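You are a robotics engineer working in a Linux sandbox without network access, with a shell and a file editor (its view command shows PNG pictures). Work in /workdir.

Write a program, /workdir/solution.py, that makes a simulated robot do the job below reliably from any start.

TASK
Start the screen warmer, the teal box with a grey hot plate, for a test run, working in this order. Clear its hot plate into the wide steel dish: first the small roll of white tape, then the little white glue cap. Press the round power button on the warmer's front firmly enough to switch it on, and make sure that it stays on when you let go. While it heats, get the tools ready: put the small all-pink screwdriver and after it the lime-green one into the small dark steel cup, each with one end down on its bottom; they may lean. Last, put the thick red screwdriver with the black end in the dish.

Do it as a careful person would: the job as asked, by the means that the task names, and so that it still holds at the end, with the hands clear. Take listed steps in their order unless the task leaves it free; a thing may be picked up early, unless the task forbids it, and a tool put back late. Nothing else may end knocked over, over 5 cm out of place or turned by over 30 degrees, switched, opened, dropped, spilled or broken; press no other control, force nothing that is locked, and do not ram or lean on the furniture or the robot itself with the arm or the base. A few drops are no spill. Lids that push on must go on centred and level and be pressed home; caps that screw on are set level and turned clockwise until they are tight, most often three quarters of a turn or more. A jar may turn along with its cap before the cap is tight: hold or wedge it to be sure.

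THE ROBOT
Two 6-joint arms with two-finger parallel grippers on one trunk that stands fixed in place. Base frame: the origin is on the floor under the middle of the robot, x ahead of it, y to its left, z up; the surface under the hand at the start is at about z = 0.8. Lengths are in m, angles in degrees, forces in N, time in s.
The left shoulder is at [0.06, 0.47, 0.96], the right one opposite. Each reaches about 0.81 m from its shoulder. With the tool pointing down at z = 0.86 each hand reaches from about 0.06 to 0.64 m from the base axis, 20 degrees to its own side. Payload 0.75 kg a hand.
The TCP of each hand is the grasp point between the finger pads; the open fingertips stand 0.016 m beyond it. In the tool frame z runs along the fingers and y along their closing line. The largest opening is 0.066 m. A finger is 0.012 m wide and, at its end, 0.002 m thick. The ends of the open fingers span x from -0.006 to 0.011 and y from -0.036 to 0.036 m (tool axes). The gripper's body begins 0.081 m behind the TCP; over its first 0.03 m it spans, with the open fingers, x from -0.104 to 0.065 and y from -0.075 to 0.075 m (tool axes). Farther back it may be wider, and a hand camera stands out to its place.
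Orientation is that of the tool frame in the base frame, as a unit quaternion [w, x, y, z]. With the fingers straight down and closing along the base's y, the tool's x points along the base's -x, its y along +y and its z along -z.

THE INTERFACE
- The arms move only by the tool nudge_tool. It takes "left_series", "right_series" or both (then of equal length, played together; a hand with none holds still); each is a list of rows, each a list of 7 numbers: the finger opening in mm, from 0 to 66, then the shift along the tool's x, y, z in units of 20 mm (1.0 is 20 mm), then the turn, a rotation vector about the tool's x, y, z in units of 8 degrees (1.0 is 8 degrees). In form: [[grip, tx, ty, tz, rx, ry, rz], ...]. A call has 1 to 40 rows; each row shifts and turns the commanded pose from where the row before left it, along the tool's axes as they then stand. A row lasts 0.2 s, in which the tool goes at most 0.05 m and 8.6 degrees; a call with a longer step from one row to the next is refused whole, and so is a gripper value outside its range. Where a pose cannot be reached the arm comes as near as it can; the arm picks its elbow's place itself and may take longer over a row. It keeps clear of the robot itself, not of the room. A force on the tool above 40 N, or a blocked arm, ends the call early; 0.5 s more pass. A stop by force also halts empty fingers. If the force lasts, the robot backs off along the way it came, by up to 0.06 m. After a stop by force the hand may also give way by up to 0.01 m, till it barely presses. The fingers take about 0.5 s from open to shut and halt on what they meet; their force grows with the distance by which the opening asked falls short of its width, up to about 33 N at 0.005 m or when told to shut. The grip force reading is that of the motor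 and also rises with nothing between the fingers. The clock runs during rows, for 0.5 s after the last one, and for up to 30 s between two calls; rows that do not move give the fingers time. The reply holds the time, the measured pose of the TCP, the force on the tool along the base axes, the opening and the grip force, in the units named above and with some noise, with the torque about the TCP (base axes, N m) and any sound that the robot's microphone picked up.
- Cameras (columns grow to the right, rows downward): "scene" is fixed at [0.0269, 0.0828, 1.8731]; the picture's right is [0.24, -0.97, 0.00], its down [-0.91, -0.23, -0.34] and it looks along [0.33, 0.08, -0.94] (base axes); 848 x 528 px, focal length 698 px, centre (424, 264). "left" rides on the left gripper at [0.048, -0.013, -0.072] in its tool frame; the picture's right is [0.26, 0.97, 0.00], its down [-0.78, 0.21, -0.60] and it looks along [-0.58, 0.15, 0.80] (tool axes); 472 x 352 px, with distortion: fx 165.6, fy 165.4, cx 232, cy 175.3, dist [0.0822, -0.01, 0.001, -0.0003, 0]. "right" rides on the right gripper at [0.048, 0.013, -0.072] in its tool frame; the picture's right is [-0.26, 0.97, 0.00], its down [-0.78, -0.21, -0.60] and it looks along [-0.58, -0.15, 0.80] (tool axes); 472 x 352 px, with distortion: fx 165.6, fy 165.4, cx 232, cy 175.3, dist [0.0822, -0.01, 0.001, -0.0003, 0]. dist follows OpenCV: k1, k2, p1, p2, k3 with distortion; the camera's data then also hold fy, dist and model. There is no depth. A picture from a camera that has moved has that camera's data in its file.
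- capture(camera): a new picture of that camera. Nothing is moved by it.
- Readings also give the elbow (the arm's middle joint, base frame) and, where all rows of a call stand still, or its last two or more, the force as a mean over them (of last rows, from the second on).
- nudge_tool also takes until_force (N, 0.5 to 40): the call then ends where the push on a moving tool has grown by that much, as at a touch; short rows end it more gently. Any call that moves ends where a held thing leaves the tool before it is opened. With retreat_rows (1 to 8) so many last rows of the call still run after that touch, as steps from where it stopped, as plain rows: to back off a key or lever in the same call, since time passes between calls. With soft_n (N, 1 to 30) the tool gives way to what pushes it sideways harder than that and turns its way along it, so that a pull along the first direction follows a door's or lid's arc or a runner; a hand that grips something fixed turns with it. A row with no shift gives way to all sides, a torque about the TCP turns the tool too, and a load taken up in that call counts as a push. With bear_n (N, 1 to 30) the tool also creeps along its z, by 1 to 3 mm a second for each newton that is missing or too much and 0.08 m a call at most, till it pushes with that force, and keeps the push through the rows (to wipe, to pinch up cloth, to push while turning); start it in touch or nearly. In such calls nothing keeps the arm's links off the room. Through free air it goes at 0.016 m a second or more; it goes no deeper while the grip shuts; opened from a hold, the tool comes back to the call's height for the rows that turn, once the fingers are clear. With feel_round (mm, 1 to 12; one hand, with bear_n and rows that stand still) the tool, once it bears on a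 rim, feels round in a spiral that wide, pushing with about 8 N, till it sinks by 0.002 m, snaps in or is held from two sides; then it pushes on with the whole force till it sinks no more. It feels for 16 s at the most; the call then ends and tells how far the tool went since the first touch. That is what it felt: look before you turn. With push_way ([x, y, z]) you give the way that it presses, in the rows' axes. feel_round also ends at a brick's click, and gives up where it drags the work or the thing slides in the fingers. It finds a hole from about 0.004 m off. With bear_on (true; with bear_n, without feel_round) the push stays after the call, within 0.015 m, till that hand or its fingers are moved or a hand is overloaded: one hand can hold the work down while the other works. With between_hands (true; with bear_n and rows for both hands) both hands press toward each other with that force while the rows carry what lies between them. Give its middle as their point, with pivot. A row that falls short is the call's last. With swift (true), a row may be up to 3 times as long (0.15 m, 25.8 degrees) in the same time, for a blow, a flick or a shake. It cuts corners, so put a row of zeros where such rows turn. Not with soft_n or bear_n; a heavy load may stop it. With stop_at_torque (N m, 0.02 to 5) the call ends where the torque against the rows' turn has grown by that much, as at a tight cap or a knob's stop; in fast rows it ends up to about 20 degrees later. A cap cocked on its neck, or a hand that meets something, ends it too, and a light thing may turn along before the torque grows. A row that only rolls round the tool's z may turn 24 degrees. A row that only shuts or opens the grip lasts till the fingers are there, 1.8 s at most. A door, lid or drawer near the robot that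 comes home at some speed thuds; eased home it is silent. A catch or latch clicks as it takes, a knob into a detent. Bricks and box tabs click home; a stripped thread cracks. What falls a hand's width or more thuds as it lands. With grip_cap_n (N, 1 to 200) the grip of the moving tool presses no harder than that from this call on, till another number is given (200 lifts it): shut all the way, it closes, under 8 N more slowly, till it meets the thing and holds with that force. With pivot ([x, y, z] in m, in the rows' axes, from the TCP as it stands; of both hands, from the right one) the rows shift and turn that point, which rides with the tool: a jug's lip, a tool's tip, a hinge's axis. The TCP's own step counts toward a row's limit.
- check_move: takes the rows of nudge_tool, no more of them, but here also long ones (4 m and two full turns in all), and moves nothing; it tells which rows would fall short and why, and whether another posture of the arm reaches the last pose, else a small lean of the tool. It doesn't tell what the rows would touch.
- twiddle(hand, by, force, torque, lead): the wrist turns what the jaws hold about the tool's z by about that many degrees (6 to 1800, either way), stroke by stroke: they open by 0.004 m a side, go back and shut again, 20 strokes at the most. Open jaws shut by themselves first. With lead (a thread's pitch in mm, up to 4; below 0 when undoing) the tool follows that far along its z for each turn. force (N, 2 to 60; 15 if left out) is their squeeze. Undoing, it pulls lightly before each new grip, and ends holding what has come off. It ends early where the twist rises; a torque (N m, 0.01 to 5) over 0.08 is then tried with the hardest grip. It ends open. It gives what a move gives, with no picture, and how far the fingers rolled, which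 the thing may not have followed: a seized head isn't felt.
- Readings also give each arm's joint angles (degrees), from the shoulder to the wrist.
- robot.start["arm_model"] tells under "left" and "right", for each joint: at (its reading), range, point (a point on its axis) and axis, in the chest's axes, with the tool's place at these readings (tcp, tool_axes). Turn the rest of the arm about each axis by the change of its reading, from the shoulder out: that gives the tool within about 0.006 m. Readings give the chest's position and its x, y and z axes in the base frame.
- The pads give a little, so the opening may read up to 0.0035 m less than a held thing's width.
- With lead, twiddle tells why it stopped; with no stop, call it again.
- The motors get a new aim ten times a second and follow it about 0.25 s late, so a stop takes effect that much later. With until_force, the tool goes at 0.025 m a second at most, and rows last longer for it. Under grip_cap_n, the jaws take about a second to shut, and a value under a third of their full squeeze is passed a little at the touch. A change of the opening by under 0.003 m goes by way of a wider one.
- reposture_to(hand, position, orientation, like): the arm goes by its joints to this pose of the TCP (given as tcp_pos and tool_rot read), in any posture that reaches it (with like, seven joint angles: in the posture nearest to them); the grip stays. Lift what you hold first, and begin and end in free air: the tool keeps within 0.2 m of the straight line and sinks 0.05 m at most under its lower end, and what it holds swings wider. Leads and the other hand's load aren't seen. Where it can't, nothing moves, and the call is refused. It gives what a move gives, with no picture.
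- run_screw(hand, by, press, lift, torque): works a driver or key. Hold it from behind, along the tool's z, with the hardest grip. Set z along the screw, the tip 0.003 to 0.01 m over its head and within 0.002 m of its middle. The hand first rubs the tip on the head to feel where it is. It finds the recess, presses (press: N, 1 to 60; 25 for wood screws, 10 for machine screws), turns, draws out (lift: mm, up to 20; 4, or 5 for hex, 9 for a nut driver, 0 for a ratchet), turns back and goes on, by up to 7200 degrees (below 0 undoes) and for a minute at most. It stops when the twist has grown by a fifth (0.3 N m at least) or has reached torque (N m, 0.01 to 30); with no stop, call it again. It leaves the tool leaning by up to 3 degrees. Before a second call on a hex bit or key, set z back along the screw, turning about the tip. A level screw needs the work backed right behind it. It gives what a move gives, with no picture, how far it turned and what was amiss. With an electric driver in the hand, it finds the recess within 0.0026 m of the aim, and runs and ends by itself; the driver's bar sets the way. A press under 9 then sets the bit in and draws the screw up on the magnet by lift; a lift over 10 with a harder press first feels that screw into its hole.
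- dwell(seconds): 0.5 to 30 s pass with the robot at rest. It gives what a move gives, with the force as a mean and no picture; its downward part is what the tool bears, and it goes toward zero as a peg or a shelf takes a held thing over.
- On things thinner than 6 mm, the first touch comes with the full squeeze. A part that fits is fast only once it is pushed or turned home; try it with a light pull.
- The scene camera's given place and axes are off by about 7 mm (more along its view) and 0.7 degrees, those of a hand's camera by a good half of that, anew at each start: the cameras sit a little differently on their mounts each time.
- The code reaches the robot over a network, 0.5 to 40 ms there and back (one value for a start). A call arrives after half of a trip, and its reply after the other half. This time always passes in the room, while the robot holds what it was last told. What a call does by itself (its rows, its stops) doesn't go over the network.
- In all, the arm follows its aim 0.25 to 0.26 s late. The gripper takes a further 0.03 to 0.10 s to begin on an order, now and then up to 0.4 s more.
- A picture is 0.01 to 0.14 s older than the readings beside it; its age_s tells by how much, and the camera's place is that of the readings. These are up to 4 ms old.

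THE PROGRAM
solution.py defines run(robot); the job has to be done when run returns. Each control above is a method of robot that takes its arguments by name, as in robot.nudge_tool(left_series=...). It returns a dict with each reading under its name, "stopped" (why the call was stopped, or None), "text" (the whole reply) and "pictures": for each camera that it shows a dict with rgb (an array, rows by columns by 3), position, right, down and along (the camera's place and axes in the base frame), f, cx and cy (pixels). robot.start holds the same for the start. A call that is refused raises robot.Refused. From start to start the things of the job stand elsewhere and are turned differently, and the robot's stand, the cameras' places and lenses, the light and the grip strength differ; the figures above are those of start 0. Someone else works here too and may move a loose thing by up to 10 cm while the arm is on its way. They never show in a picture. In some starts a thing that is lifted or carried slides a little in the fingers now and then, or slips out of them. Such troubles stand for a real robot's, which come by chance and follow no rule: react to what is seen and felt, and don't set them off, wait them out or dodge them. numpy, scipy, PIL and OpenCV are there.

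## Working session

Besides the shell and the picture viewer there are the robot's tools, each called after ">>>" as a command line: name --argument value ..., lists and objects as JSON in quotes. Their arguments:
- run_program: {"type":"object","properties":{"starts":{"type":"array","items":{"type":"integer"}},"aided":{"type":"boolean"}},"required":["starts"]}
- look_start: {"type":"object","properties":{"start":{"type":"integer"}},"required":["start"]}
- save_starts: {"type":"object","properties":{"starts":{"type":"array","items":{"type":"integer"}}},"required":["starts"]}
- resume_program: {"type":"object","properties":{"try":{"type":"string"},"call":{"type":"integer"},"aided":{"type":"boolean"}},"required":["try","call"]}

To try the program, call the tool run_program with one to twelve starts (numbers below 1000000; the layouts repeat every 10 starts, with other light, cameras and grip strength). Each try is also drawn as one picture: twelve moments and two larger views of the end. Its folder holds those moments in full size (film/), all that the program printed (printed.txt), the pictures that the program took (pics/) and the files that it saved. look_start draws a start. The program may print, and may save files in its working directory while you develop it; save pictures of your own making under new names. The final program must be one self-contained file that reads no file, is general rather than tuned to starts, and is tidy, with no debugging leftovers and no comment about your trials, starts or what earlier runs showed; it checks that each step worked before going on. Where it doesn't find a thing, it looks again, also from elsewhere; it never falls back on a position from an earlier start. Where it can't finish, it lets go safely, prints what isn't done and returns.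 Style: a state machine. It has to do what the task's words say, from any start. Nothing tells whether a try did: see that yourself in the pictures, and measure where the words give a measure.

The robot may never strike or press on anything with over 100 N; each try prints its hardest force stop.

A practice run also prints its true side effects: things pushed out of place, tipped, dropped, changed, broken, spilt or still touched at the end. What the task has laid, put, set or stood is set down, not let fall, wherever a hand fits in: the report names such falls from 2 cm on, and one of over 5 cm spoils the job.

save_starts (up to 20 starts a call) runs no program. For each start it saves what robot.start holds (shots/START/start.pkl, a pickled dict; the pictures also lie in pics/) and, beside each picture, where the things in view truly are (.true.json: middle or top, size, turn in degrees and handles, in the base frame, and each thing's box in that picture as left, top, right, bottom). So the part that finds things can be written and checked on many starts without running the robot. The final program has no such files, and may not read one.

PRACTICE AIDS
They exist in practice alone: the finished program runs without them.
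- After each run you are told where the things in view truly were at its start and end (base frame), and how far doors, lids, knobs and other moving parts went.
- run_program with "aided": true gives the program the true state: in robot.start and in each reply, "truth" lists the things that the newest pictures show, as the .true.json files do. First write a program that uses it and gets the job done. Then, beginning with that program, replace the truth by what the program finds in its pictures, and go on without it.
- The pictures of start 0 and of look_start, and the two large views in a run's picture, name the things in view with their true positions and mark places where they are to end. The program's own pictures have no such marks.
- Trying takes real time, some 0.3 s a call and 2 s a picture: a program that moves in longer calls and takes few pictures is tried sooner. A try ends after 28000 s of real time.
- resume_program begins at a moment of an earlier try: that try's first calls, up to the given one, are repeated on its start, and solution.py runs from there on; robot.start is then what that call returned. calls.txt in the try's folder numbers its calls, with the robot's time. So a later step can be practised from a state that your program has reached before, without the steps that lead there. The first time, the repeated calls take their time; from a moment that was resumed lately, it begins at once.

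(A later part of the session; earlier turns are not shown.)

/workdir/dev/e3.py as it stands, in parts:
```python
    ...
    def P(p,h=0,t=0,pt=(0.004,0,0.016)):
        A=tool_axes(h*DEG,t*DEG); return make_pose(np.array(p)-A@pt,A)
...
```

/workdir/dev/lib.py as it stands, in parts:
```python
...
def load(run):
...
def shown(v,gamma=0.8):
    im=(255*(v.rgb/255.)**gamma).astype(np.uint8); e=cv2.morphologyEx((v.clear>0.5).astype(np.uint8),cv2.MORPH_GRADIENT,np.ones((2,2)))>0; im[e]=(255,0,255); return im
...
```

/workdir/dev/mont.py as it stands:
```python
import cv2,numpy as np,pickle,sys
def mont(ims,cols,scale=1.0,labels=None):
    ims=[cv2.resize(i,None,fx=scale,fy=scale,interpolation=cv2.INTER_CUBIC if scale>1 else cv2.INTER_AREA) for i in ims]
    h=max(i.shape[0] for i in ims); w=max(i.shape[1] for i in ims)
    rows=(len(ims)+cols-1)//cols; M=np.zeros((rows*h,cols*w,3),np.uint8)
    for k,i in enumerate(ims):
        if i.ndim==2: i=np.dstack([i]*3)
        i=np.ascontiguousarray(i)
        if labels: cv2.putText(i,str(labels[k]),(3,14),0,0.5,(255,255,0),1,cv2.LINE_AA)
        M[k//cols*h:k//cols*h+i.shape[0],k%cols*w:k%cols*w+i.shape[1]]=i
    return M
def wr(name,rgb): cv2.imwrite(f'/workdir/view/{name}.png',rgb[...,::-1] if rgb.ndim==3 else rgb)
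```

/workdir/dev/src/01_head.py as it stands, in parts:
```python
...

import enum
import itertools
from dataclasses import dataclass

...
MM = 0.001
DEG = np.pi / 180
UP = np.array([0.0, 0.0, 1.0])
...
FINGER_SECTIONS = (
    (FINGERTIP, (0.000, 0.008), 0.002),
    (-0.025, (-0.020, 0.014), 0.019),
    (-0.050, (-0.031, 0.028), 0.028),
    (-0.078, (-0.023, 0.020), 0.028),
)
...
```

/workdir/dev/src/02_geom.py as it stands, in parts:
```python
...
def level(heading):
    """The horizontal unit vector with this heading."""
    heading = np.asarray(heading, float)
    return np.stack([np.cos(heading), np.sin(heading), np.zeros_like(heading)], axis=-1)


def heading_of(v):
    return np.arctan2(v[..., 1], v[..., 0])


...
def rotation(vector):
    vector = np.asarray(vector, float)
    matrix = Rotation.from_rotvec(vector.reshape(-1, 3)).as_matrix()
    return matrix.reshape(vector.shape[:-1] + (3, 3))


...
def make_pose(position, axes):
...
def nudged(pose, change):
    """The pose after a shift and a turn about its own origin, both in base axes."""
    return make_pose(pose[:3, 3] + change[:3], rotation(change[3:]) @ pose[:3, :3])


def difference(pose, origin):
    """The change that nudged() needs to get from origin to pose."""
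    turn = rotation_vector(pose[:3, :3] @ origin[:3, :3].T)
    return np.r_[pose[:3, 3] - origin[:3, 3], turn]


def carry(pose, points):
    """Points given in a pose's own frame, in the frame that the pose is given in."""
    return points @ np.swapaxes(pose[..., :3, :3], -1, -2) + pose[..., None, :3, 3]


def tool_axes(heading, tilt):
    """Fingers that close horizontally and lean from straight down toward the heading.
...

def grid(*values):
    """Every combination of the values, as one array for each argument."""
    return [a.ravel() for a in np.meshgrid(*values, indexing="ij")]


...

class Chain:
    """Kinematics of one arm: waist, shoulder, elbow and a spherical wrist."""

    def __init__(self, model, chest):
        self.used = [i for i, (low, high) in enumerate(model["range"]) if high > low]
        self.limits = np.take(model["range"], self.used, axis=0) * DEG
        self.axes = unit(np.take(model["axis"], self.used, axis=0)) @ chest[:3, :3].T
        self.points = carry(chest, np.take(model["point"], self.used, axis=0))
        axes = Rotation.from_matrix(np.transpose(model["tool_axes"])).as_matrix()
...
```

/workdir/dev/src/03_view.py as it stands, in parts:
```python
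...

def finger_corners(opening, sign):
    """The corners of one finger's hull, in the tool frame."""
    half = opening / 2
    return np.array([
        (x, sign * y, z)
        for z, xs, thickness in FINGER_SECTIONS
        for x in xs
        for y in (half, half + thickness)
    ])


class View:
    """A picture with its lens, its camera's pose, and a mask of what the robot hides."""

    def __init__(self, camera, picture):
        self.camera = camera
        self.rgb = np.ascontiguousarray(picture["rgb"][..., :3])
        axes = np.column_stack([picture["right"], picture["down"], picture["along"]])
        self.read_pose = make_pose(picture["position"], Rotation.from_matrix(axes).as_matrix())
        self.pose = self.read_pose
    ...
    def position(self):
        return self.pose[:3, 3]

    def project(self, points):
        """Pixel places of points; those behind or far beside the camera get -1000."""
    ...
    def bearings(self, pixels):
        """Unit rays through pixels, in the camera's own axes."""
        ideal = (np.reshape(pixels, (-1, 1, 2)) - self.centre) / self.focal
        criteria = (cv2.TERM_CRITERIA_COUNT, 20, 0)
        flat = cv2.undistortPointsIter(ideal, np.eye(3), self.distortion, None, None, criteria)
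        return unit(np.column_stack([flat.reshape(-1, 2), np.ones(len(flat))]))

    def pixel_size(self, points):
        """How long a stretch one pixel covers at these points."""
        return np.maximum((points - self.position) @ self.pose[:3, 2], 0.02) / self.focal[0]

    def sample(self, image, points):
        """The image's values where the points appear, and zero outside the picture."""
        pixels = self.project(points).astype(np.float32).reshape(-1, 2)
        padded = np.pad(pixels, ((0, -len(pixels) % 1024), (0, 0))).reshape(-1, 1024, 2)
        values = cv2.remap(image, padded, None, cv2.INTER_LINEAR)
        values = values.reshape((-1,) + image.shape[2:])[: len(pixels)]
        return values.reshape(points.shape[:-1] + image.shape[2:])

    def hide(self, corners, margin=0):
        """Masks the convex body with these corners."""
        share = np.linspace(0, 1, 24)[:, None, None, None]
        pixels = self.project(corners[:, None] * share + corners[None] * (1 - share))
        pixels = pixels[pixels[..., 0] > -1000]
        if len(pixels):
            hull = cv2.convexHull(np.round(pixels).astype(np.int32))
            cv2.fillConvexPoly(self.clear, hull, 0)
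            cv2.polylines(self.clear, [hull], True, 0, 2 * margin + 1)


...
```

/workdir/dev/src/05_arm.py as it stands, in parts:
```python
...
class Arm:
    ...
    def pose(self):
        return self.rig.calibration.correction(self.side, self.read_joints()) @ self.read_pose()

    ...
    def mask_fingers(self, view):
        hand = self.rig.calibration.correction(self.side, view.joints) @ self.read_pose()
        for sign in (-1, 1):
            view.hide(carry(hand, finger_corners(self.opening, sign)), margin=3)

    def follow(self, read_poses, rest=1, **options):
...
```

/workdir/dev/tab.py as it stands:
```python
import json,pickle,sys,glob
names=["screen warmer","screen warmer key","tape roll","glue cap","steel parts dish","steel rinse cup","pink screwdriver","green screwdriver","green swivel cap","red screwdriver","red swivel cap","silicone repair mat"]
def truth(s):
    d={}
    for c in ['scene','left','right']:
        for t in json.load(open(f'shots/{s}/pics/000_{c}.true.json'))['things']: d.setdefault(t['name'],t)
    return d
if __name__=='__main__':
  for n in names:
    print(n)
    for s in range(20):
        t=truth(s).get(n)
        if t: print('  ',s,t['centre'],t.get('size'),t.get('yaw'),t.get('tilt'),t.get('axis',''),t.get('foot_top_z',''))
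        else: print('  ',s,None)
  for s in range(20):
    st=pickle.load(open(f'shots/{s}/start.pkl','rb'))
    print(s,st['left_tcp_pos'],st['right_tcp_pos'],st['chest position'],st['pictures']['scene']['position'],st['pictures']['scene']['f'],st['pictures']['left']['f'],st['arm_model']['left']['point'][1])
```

View /workdir/view/a.png

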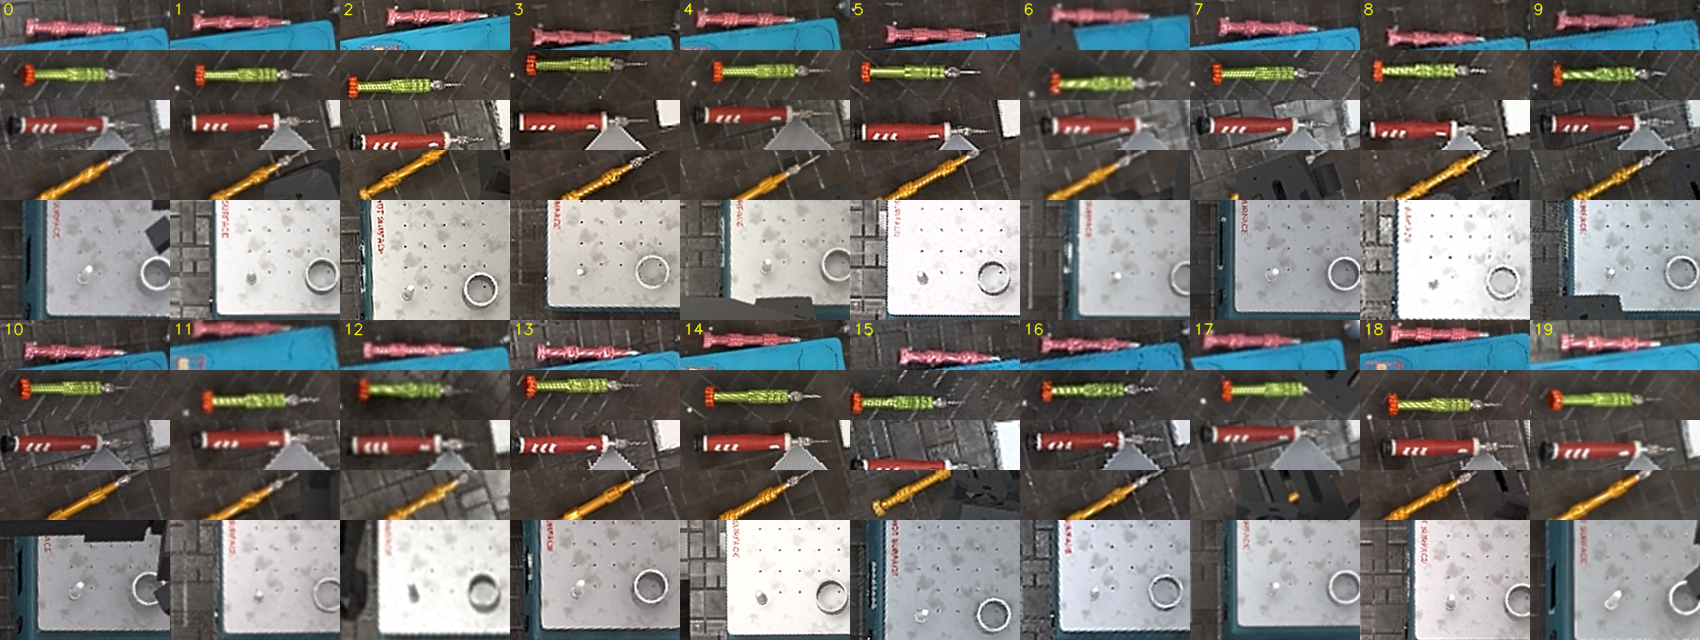

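```bash
cd /workdir; python3 - <<'E'
import re
p='dev/src/02_geom.py'; s=open(p).read()
s=s.replace('''    return make_pose(pose[:3, 3] + change[:3], rotation(change[3:]) @ pose[:3, :3])
''','''    axes = rotation(change[..., 3:]) @ pose[..., :3, :3]
    return make_pose(pose[..., :3, 3] + change[..., :3], axes)
''')
s=s.replace('''def grid(*values):''','''def axis_axes(heading, lean):
    """Axes whose z leans from straight up toward the heading; their y is horizontal."""
    return tool_axes(heading, np.pi - np.asarray(lean, float))


def grid(*values):''')
s=s.replace('''class Chain:''','''def maximise(score, start, spread, rounds, count=100):
    """Climbs from the start by drawing trials around the best ones of the round before."""
    random = np.random.default_rng(0)
    best = mean = np.asarray(start, float)
    covariance = np.diag(np.broadcast_to(spread, best.shape) ** 2.0)
    for _ in range(rounds):
        trials = np.vstack([best, random.multivariate_normal(mean, covariance, count)])
        scores = score(trials)
        elite = trials[np.argsort(-scores)[: count // 8]]
        steps = elite - mean
        covariance = 0.3 * covariance + 0.7 * steps.T @ steps / len(steps)
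        best, mean = elite[0], elite.mean(axis=0)
    return best, scores.max()


class Chain:''')
open(p,'w').write(s)
p='dev/src/01_head.py'; s=open(p).read()
s=s.replace("import enum\n","import enum\nimport functools\n")
open(p,'w').write(s)
p='dev/src/03_view.py'; s=open(p).read()
old=s[s.index('    def sample(self'):s.index('    def hide(self')]
s=s.replace(old,'''    def sample(self, image, points):
        return lookup(image, self.project(points))

''')
old=s[s.index('def finger_corners'):s.index('class View:')]
s=s.replace(old,'''def finger_pieces(opening):
    """The corners of the convex pieces that make up both fingers, in the tool frame."""
    half = opening / 2
    return [
        np.array([
            (x, sign * y, z)
            for z, xs, thickness in sections
            for x in xs
            for y in (half, half + thickness)
        ])
        for sign in (-1, 1)
        for sections in zip(FINGER_SECTIONS, FINGER_SECTIONS[1:])
    ]


def lookup(image, pixels):
    """The image's values at these pixel places, and zero outside the picture."""
    flat = pixels.astype(np.float32).reshape(-1, 2)
    padded = np.pad(flat, ((0, -len(flat) % 1024), (0, 0))).reshape(-1, 1024, 2)
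    values = cv2.remap(image, padded, None, cv2.INTER_LINEAR)
    values = values.reshape((-1,) + image.shape[2:])[: len(flat)]
    return values.reshape(pixels.shape[:-1] + image.shape[2:])


''')
s=s.replace('''    def pixel_size(self, points):''','''    def cast(self, pixels, height):
        """Where the rays through these pixels come down to this height."""
        rays = self.bearings(pixels) @ self.pose[:3, :3].T
        rays = rays[rays[:, 2] < -0.2]
        return self.position + rays * (height - self.position[2]) / rays[:, 2:]

    def pixel_size(self, points):''')
open(p,'w').write(s)
p='dev/src/05_arm.py'; s=open(p).read()
s=s.replace('''        for sign in (-1, 1):
            view.hide(carry(hand, finger_corners(self.opening, sign)), margin=3)
''','''        for corners in finger_pieces(self.opening):
            view.hide(carry(hand, corners), margin=3)
''')
open(p,'w').write(s)
E
cat > /tmp/a.py <<'E'
exec(open('/workdir/dev/lib.py').read())
d,vs,rig=load('005')
ims=[]
for i in (4,17,20):
    v=vs[i]; rig.readings=v.readings; v.clear[:]=1; rig.arms[v.camera].mask_fingers(v); ims.append(shown(v,0.55))
top=np.hstack(ims)
def crop(v,p,r,n=236):
    u=v.project(np.array(p,float)); k=r/v.pixel_size(np.array(p))
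    M=np.array([[2*k/n,0,u[0]-k],[0,2*k/n,u[1]-k]])
    return cv2.warpAffine(v.rgb,M,(n,n),flags=cv2.INTER_CUBIC|cv2.WARP_INVERSE_MAP)
d4,v4,_=load('004')
cup=(0.35,0.1,0.83)
import tab
cup5=tab.truth(5)['steel rinse cup']['centre'];cup4=tab.truth(4)['steel rinse cup']['centre']
row1=np.hstack([crop(vs[i],cup5,0.07) for i in (0,7,16)]+[crop(v4[i],cup4,0.07) for i in (0,7,16)])
row2=np.hstack([crop(vs[i],(0.595,-0.019,0.83),0.12) for i in (0,7,15)]+[crop(v4[i],(0.595,-0.019,0.83),0.12) for i in (0,7,15)])
print(len(v4))
row3=np.hstack([crop(vs[9],(0.355,0.58,0.895),0.03),crop(v4[9],(0.355,0.58,0.895),0.03),crop(vs[10],(0.425,0.58,0.89),0.03),crop(v4[10],(0.425,0.58,0.89),0.03),crop(vs[17],(0.31,0.57,0.837),0.03),crop(vs[18],(0.31,0.57,0.837),0.03)])
wr('a',np.vstack([top,row1,row2,row3]))
E
python3 /tmp/a.py
```

```text
45
```

View /workdir/view/a.png

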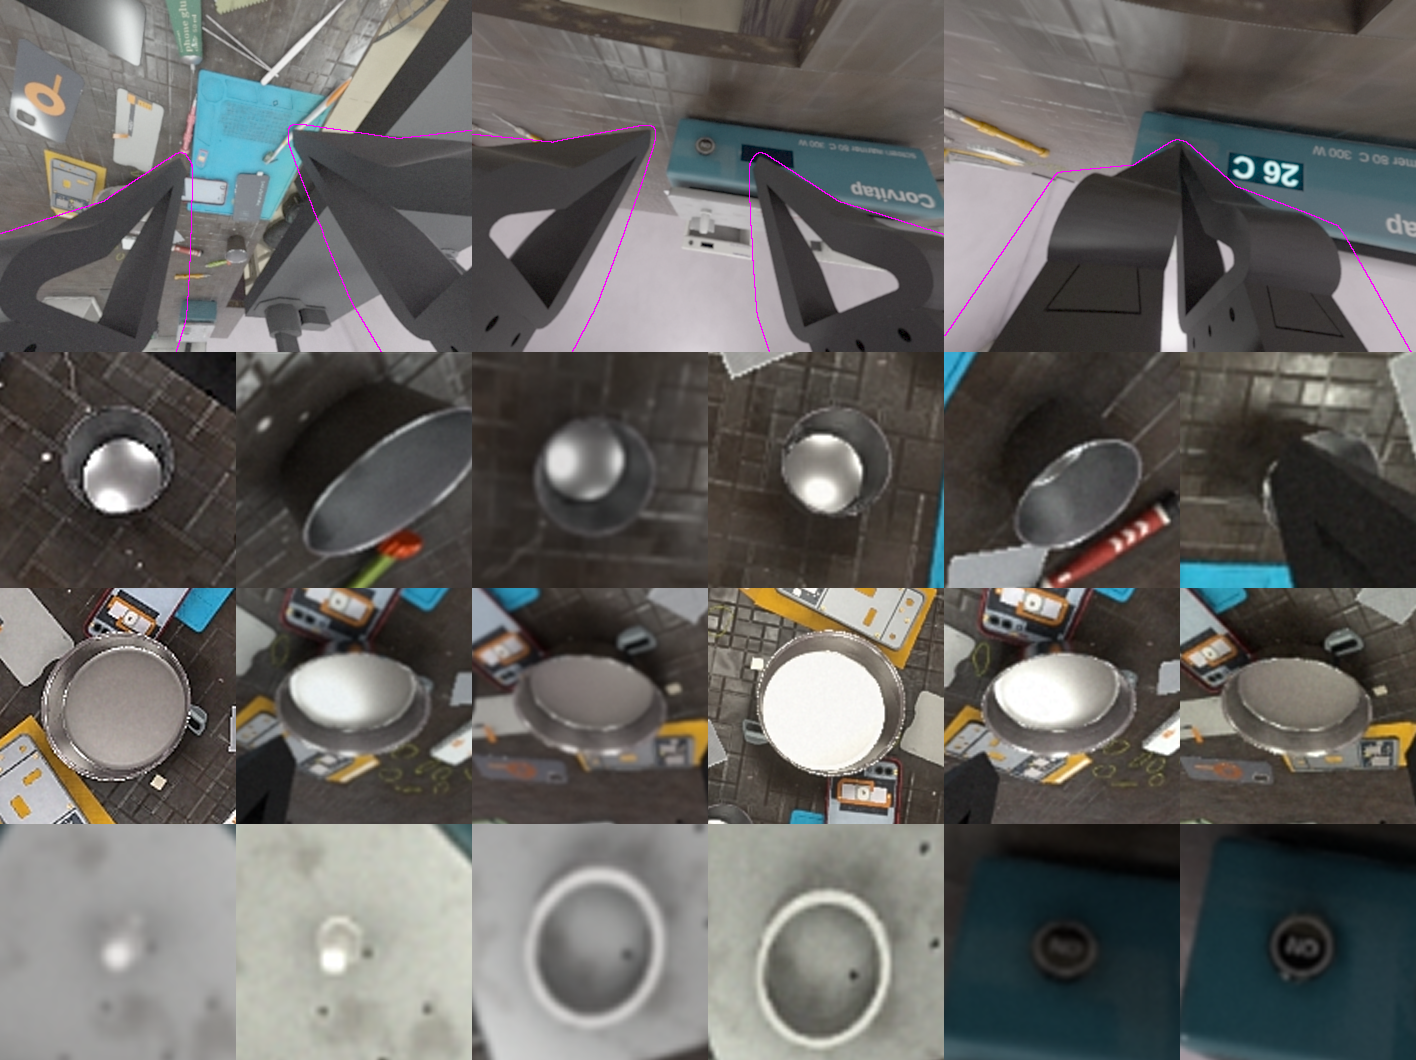

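```bash
cd /workdir; cat > dev/src/06_shapes.py <<'E'
# ------------------------------------------------------------------------------ shapes

# Ranges of hue (degrees), saturation and value.
COLOURS = {
    "lime": ((58, 105), (0.3, 2), (0.15, 2)),
    "orange": ((0, 28), (0.62, 2), (0.2, 2)),
    "red": ((-15, 18), (0.52, 2), (0.15, 2)),
    "pink": ((-32, 8), (0.2, 0.62), (0.3, 2)),
    "teal": ((172, 215), (0.3, 2), (0.08, 0.55)),
    "white": ((-360, 360), (-1, 0.22), (0.42, 2)),
    "black": ((-360, 360), (-1, 2), (-1, 0.12)),
}


def circle(radius, spacing):
    """Evenly spread outward directions for points on a circle."""
    count = int(np.clip(2 * np.pi * radius / spacing, 8, 64))
    return level(np.arange(count) * 2 * np.pi / count)


def along(start, end, spacing):
    """The middles of equal pieces of a stretch."""
    count = max(int(round(abs(end - start) / spacing)), 1)
    return start + (np.arange(count) + 0.5) * (end - start) / count


def box_distance(excess):
    """Signed distance from a box, given by how far a point lies beyond each pair of faces."""
    return np.linalg.norm(np.maximum(excess, 0), axis=-1) + np.minimum(excess.max(axis=-1), 0)


class Shape:
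    """How a thing looks: marks where pictures of it show an edge or a colour.

    A mark holds a point, a direction or weight, and the normals of the two faces of which
    one has to be turned to the camera. The origin is the thing's middle. The x axis of a
    round thing is turned to each camera, so that its outline stays at the same marks.
    """

    round = True
    colour = None

    def __init__(self, name, radius, length):
        self.name = name
        self.radius = radius
        self.length = length
        self.marks = {}

    def mark(self, cue, points, values, normal, other_normal=None):
        columns = (points, values, normal, normal if other_normal is None else other_normal)
        marks = np.stack(np.broadcast_arrays(*columns), axis=-2).reshape(-1, 4, 3)
        self.marks[cue] = np.concatenate([self.marks.get(cue, marks[:0]), marks])

    def mark_ring(self, height, radius, outward, facing):
        """A circular edge between a wall that faces out (1) or in (-1) and an end face."""
        out = circle(radius, 3 * MM)
        points = radius * out + height * UP
        self.mark("edge", points, np.cross(UP, out), outward * out, facing * UP)


class Solid(Shape):
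    """A solid of revolution, from its sections: (length in mm, radius in mm, colour)."""

    def __init__(self, name, colour, sections, bore=None):
        lengths, radii, colours = zip(*sections)
        super().__init__(name, max(radii) * MM, sum(lengths) * MM)
        self.colour = colour
        self.radii = np.array(radii) * MM
        self.ends = np.cumsum((0,) + lengths) * MM - self.length / 2
        front, side = np.eye(3)[:2]
        for start, end, radius, tint in zip(self.ends, self.ends[1:], self.radii, colours):
            if radius > 2 * MM:
                outline = along(start, end, 3 * MM)[:, None, None] * UP
                self.mark("edge", outline + [radius * side, -radius * side], UP, front)
            if tint:
                middle = along(start, end, 4 * MM)[:, None, None] * UP
                inside = radius * level(np.array([-40, 0, 40]) * DEG)
                self.mark(tint, middle + inside, 1.0, front)
                if tint != "white":
                    beside = (radius + 4 * MM) * side
                    self.mark(tint, middle + [beside, -beside], -1.5, front)
        around = np.r_[0, self.radii, 0]
        for height, below, above in zip(self.ends, around, around[1:]):
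            if abs(below - above) > 1.6 * MM:
                self.mark_ring(height, max(below, above), 1, np.sign(below - above))
        if bore:
            for end in (-1, 1):
                self.mark_ring(end * self.length / 2, bore * MM, 0, end)
        self.skin = np.concatenate([
            radius * circle(radius, 7 * MM) + height * UP
            for start, end, radius in zip(self.ends, self.ends[1:], self.radii)
            for height in np.linspace(start, end, int((end - start) / (8 * MM)) + 2)
        ])

    def radius_at(self, height):
        return self.radii[np.searchsorted(self.ends[1:-1], height)]

    def distance(self, points):
        """How far points, given in the thing's own frame, are from it."""
        across, height = np.hypot(points[..., 0], points[..., 1]), points[..., 2]
        nearest = np.inf
        for start, end, radius in zip(self.ends, self.ends[1:], self.radii):
            beyond = np.maximum(np.maximum(start - height, height - end), 0)
            nearest = np.minimum(nearest, np.hypot(across - radius, beyond) * (across > radius)
                                 + np.where(across > radius, 0, beyond))
        return nearest


class Vessel(Shape):
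    """A round, open vessel with a sloping wall; the measures are in mm."""

    WALL = 1.5 * MM

    def __init__(self, name, height, rim, floor_height, floor):
        super().__init__(name, rim * MM, height * MM)
        self.floor_radius = floor * MM
        self.floor = floor_height * MM - self.length / 2
        self.mark_ring(self.length / 2, self.radius, 0, 1)
        out = circle(self.floor_radius, 3 * MM)
        wall = (self.radius - self.floor_radius) * UP - (self.length / 2 - self.floor) * out
        self.mark("edge", self.floor_radius * out + self.floor * UP, np.cross(UP, out), wall)

    def distance(self, points):
        """How far points, given in the vessel's own frame, are from its wall."""
        outward = np.hypot(points[..., 0], points[..., 1]) - self.floor_radius
        upward = points[..., 2] - self.floor
        flare, rise = self.radius - self.floor_radius, self.length / 2 - self.floor
        share = np.clip((outward * flare + upward * rise) / (flare**2 + rise**2), -0.2, 1)
        return np.hypot(outward - share * flare, upward - share * rise) - self.WALL


class Warmer(Shape):
    """A teal box under a grey plate. Its x axis points out of a long side."""

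    round = False
    colour = "teal"
    BODY = np.array([75, 110, 42]) * MM
    PLATE = np.array([70, 104, 42]) * MM
    WALL_TOP = 25 * MM

    def __init__(self, name):
        super().__init__(name, np.hypot(*self.BODY[:2]), 2 * self.BODY[2])
        for out in level(np.arange(4) * np.pi / 2):
            side = np.cross(UP, out)
            reach = np.abs(side) @ self.PLATE - 8 * MM
            line = along(-reach, reach, 8 * MM)[:, None] * side
            edge = line + (out + UP) * self.PLATE
            self.mark("edge", edge, side, UP)
            self.mark("white", edge - 8 * MM * out, 1.0, UP)
            self.mark("white", edge + 5 * MM * out, -1.0, UP)
            for height in (-self.WALL_TOP, self.WALL_TOP):
                self.mark("teal", line[::2] + out * self.BODY + height * UP, 1.0, out - 0.2 * UP)

    def distance(self, points):
        return box_distance(np.abs(points) - self.BODY)


class Button(Shape):
    """A black disc in a grey bezel on a teal wall. Its z axis points out of the wall."""

    colour = "teal"

    def __init__(self, name):
        super().__init__(name, 8.5 * MM, 0.0)
        self.mark_ring(0.0, 6.5 * MM, 0, 1)
        self.mark_ring(-2 * MM, self.radius, 0, 1)
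        out = circle(self.radius, 4 * MM)
        self.mark("teal", 14 * MM * out - 4 * MM * UP, 1.0, UP)
        self.mark("teal", 6 * MM * out, -1.0, UP)


WARMER = Warmer("screen warmer")
BUTTON = Button("power button")
DISH = Vessel("steel dish", height=42, rim=74, floor_height=8, floor=65)
CUP = Vessel("steel cup", height=52, rim=31, floor_height=2, floor=24)
TAPE = Solid("tape roll", "white", [(14, 16.5, "white")], bore=14)
CAP = Solid("glue cap", "white", [(4, 6, None), (9, 4.2, "white"), (9, 3.4, "white")])
# The screwdrivers' sections run from the tip to the rear end.
PINK = Solid("pink screwdriver", "pink", [
    (11, 1, None), (9, 2.5, None), (15, 3.5, "pink"), (15, 6.3, "pink"), (22, 5, "pink"),
    (15, 6.3, "pink"), (19, 4.7, "pink"), (10, 8, "pink"),
])
GREEN = Solid("lime-green screwdriver", "lime", [
    (18, 1, None), (10, 4.5, None), (43, 6.5, "lime"), (32, 5.3, "lime"), (9, 10.5, "orange"),
])
RED = Solid("red screwdriver", "red", [
    (19, 1, None), (17, 4, None), (5, 8, "white"), (83, 8, "red"), (3, 8, "white"),
    (8, 9, "black"),
])


E
cat > dev/src/07_see.py <<'E'
# -------------------------------------------------------------------------- perception


@functools.lru_cache(maxsize=120)
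def cue_image(view, cue, blur):
    """A view's edges, as doubled angles with a length up to 1, or its likeness to a colour."""
    if blur:
        image = cv2.GaussianBlur(cue_image(view, cue, 0), None, blur)
        return image * np.float32(np.hypot(1, blur / 2)) if cue == "edge" else image
    image = cv2.GaussianBlur(view.rgb.astype(np.float32) / 255, None, 0.6)
    if cue == "edge":
        image = np.sqrt(image + 0.02)
        dx, dy = (cv2.Sobel(image, -1, *order, scale=1 / 8) for order in ((1, 0), (0, 1)))
        xx, yy, xy = (np.mean(p, axis=2) * view.clear for p in (dx * dx, dy * dy, dx * dy))
        scale = 0.6 * (xx + yy) + cv2.GaussianBlur(xx + yy, None, 2) + 0.004**2
        return cv2.GaussianBlur(np.dstack([yy - xx, -2 * xy]) / scale[..., None], None, 0.5)
    hsv = cv2.split(cv2.cvtColor(image, cv2.COLOR_RGB2HSV))
    hsv = (np.where(hsv[0] > 270, hsv[0] - 360, hsv[0]), *hsv[1:])
    likeness = view.clear
    for values, (low, high), softness in zip(hsv, COLOURS[cue], (10, 0.15, 0.1)):
        inside = np.minimum(values - low, high - values) / softness
        likeness = likeness * np.clip(inside + 0.5, 0, 1)
    return likeness


def evidence(shape, poses, view, blur):
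    """For each pose: the agreement of edges and of colours, and the share of each in view."""
    camera = np.einsum("ni,nij->nj", view.position - poses[:, :3, 3], poses[:, :3, :3])
    if shape.round:
        spin = rotation(heading_of(camera)[:, None] * UP)
        poses = make_pose(poses[:, :3, 3], poses[:, :3, :3] @ spin)
        camera = np.einsum("ni,nij->nj", camera, spin)
    blur = blur / np.median(view.pixel_size(poses[:, :3, 3]))
    blur = 0 if blur < 0.7 else min(2 ** round(np.log2(blur)), 8)
    sums = np.zeros((3, 2, len(poses)))
    for cue, marks in shape.marks.items():
        points, values, *normals = marks.transpose(1, 0, 2)
        facing = np.maximum(*(camera @ n.T - np.sum(n * points, axis=1) for n in normals)) > 0
        pixels = view.project(carry(poses, points))
        seen = facing * lookup(view.clear, pixels)
        found = lookup(cue_image(view, cue, blur), pixels)
        if cue == "edge":
            run = view.project(carry(poses, points + 0.5 * MM * values)) - pixels
            x, y = run[..., 0], run[..., 1]
            found = (found[..., 0] * (x * x - y * y) + found[..., 1] * 2 * x * y)
            found, weight = found / (x * x + y * y + 1e-9), np.ones(len(points))
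        else:
            found, weight = found * values[:, 0], np.maximum(values[:, 0], 0)
        sums[:, int(cue != "edge")] += np.sum(found * seen, 1), seen @ weight, facing @ weight
    return sums[:2] / np.maximum(sums[2], 1)


def weigh(shape, poses, views, blur=0.0):
    """The evidence of all views together; nearer views count for more."""
    total = np.zeros((2, 2, len(poses)))
    for view in views:
        pixels = view.project(poses[:, :3, 3])
        margin = max(shape.radius, shape.length / 2) / view.pixel_size(poses[:, :3, 3])
        size = np.array(view.clear.shape[::-1]) / 2
        shown = np.flatnonzero(np.max(np.abs(pixels - size) - size, axis=1) < margin.clip(0, 200))
        for first in range(0, len(shown), 2000):
            some = shown[first : first + 2000]
            weight = MM / np.maximum(view.pixel_size(poses[some, :3, 3]), 0.7 * MM)
            total[..., some] += evidence(shape, poses[some], view, blur) * weight
    return total


def merit(shape, poses, views, blur=0.0):
    """The mean agreement, toned down where little of the thing is seen."""
    agreement, seen = weigh(shape, poses, views, blur)
    return np.sum(agreement / (seen + 0.15), axis=0) / min(len(shape.marks), 2)


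def refine(shape, pose, views, freedom, stiffness=0.004):
    """The pose near this one that fits the views best.

    Each row of the freedom is a change of pose of about the size that is to be expected.
    """
    shares, spread = np.zeros(len(freedom)), 1.0
    for blur in (2.5 * MM, 1.0 * MM, 0.0):
        def score(trials):
            poses = nudged(pose, trials @ freedom)
            return merit(shape, poses, views, blur) - stiffness * np.sum(trials**2, axis=1)

        shares, best = maximise(score, shares, spread, rounds=5, count=64)
        spread *= 0.45
    return nudged(pose, shares @ freedom), best


E
cat > /tmp/a.py <<'E'
exec(open('/workdir/dev/lib.py').read())
exec(open('/workdir/dev/pt.py').read())
import time
for run,st in (('004',4),('005',5)):
    d,vs,rig=load(run); vs=vs[:17]
    for v in vs[1:]:
        rig.readings=v.readings; v.clear[:]=1; rig.arms[v.camera].mask_fingers(v)
    for sh,T in nominal(st).items():
        fr=np.diag([3*MM]*3+[0]*3)[:3] if sh in(DISH,CUP,TAPE,CAP,BUTTON) else np.diag([3*MM]*3+[3*DEG]*3)
        use=vs if sh is not BUTTON else load(run)[1][17:19]
        if sh is BUTTON and run=='004': continue
        t=time.process_time(); P,b=refine(sh,T,use,fr)
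        per=[(i,)+tuple((lambda w:(w[0]/np.maximum(w[1],1e-3)).ravel().round(2))(evidence(sh,P[None],v,0))) for i,v in enumerate(use) if evidence(sh,P[None],v,0)[1,0,0]>0.6]
        print(run,sh.name,(difference(P,T)*[1e3,1e3,1e3,57,57,57]).round(1),round(b,2),f'{time.process_time()-t:.1f}s',' '.join(f'{i}:{a:.2f}/{c:.2f}' for i,a,c in per))
E
cat > dev/pt.py <<'E'
import tab
def rod(sh,c,s,h,slope=0):
    A=axis_axes((h+180)*DEG,(90-slope)*DEG); return make_pose(np.array(c)+A[:,2]*(sh.length/2-s*MM),A)
def nominal(st):
    I=np.eye(3); cup=tab.truth(st%10)['steel rinse cup']['centre']
    return {WARMER:make_pose((0.39,0.65,0.842),rotation(np.pi*UP)),DISH:make_pose((0.595,-0.019,0.821),I),CUP:make_pose(cup,I),TAPE:make_pose((0.425,0.58,0.891),I),CAP:make_pose((0.355,0.58,0.895),I),
      PINK:rod(PINK,(0.498,-0.232,0.806),50,-97,1),GREEN:rod(GREEN,(0.383,0.239,0.807),51,36,3.2),RED:rod(RED,(0.499,0.164,0.808),62,-14,1),BUTTON:make_pose((0.309,0.57,0.837),axis_axes(np.pi,np.pi/2))}
def overlay(v,sh,P,n=236,r=None,gamma=0.8,col=(0,255,0)):
    p=P[:3,3]; u=v.project(p); r=r or max(sh.radius,sh.length/2)*1.4+0.008; k=r/v.pixel_size(p)
    M=np.array([[2*k/n,0,u[0]-k],[0,2*k/n,u[1]-k]])
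    im=cv2.warpAffine(shown(v,gamma),M,(n,n),flags=cv2.INTER_CUBIC|cv2.WARP_INVERSE_MAP)
    cam=(v.position-p)@P[:3,:3]
    if sh.round:
        S=rotation(heading_of(cam)*UP); P=make_pose(p,P[:3,:3]@S); cam=cam@S
    m=sh.marks['edge']; f=np.maximum(*(np.sum(m[:,j]*(cam-m[:,0]),1) for j in(2,3)))>0
    for q in (v.project(carry(P,m[f,0]))-M[:,2])/M[0,0]:
        if 0<=q[0]<n-1 and 0<=q[1]<n-1: im[int(q[1]):int(q[1])+2,int(q[0]):int(q[0])+2]=col
    return im
E
python3 /tmp/a.py
```

```text
004 screen warmer [ 3.7 -2.4  0.3  1.   0.6  0. ] 0.8 0.7s 0:0.89/0.90 4:0.62/0.36 9:0.91/0.94
004 steel dish [-0.6 -2.1  0.9  0.   0.   0. ] 0.44 0.2s 0:0.58/0.00 6:0.46/0.00 7:0.54/0.00 15:0.42/0.00
004 steel cup [ 0.7 -1.5 -1.5  0.   0.   0. ] 0.43 0.2s 0:0.49/0.00 4:0.29/0.00 5:0.45/0.00 7:0.37/0.00 12:0.44/0.00 13:0.48/0.00 14:0.52/0.00 15:0.52/0.00
004 tape roll [ 4.4 -2.2 -1.2  0.   0.   0. ] 0.68 0.2s 0:0.55/0.98 4:0.16/0.88 9:0.55/0.97 10:0.59/0.96 11:0.52/0.81
004 glue cap [ 4.1 -2.4 -0.8  0.   0.   0. ] 0.61 0.1s 0:0.29/1.00 4:-0.02/1.00 9:0.45/1.00 11:0.41/1.00 14:0.18/0.99
004 pink screwdriver [-0.6 -5.8  0.9  0.5  0.2 -0.2] 0.63 0.4s 0:0.46/0.94 3:0.42/0.92 4:0.39/0.93 5:0.31/0.95 6:0.40/0.87 7:0.47/0.98 8:0.48/0.89 12:0.40/0.77
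004 lime-green screwdriver [-0.3 -3.1  1.9  0.6 -0.6 -0.1] 0.65 0.4s 0:0.47/0.93 4:0.37/0.72 5:0.36/0.90 7:0.44/0.90 8:0.46/0.81 10:0.46/0.98 12:0.38/0.90 13:0.37/0.91 14:0.48/0.95 16:0.49/0.92
004 red screwdriver [-0.4 -1.6  0.1  0.5  1.1  0.4] 0.5 0.6s 0:0.35/0.68 4:0.30/0.29 7:0.36/0.56 11:0.35/0.74 12:0.36/0.71 13:0.39/0.75 14:0.39/0.67 16:0.42/0.63
005 screen warmer [ 0.7  0.9 -0.1  0.8 -0.7 -0.1] 0.79 0.6s 0:0.85/0.77 4:0.53/0.46 9:0.84/0.96
005 steel dish [-1.6  1.7 -0.1  0.   0.   0. ] 0.41 0.2s 0:0.45/0.00 7:0.53/0.00 15:0.41/0.00
005 steel cup [-1.6  0.9 -3.1  0.   0.   0. ] 0.4 0.1s 0:0.56/0.00 4:0.21/0.00 5:0.36/0.00 7:0.53/0.00 8:0.31/0.00 12:0.34/0.00 16:0.51/0.00
005 tape roll [ 0.9 -0.6 -2.4  0.   0.   0. ] 0.64 0.2s 0:0.40/0.96 4:0.07/0.60 10:0.46/1.00 11:0.50/0.98
005 glue cap [0.2 0.9 0.1 0.  0.  0. ] 0.62 0.1s 0:0.39/1.00 4:0.02/1.00 9:0.36/1.00 11:0.41/1.00 14:0.19/1.00
005 pink screwdriver [-2.2 -4.4  2.   0.6 -0.2 -0. ] 0.61 0.4s 0:0.47/0.92 3:0.43/0.90 4:0.40/0.94 5:0.31/0.94 6:0.42/0.89 8:0.48/0.85 12:0.38/0.62
005 lime-green screwdriver [-3.4 -1.2  0.5  0.2 -0.7 -0. ] 0.64 0.4s 0:0.33/0.92 4:0.28/0.67 7:0.44/0.89 8:0.47/0.80 10:0.47/0.98 12:0.39/0.88 13:0.40/0.91 14:0.51/0.94 16:0.52/0.94
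005 red screwdriver [-2.4  0.8  0.9 -0.2 -0.1  0.5] 0.48 0.7s 0:0.37/0.72 11:0.33/0.69 12:0.40/0.68 13:0.39/0.73 14:0.40/0.58 15:0.40/0.73 16:0.42/0.56
005 power button [ 1.8  0.9 -0.1  0.   0.   0. ] 0.73 0.1s 0:0.53/0.99 1:0.58/1.00
```

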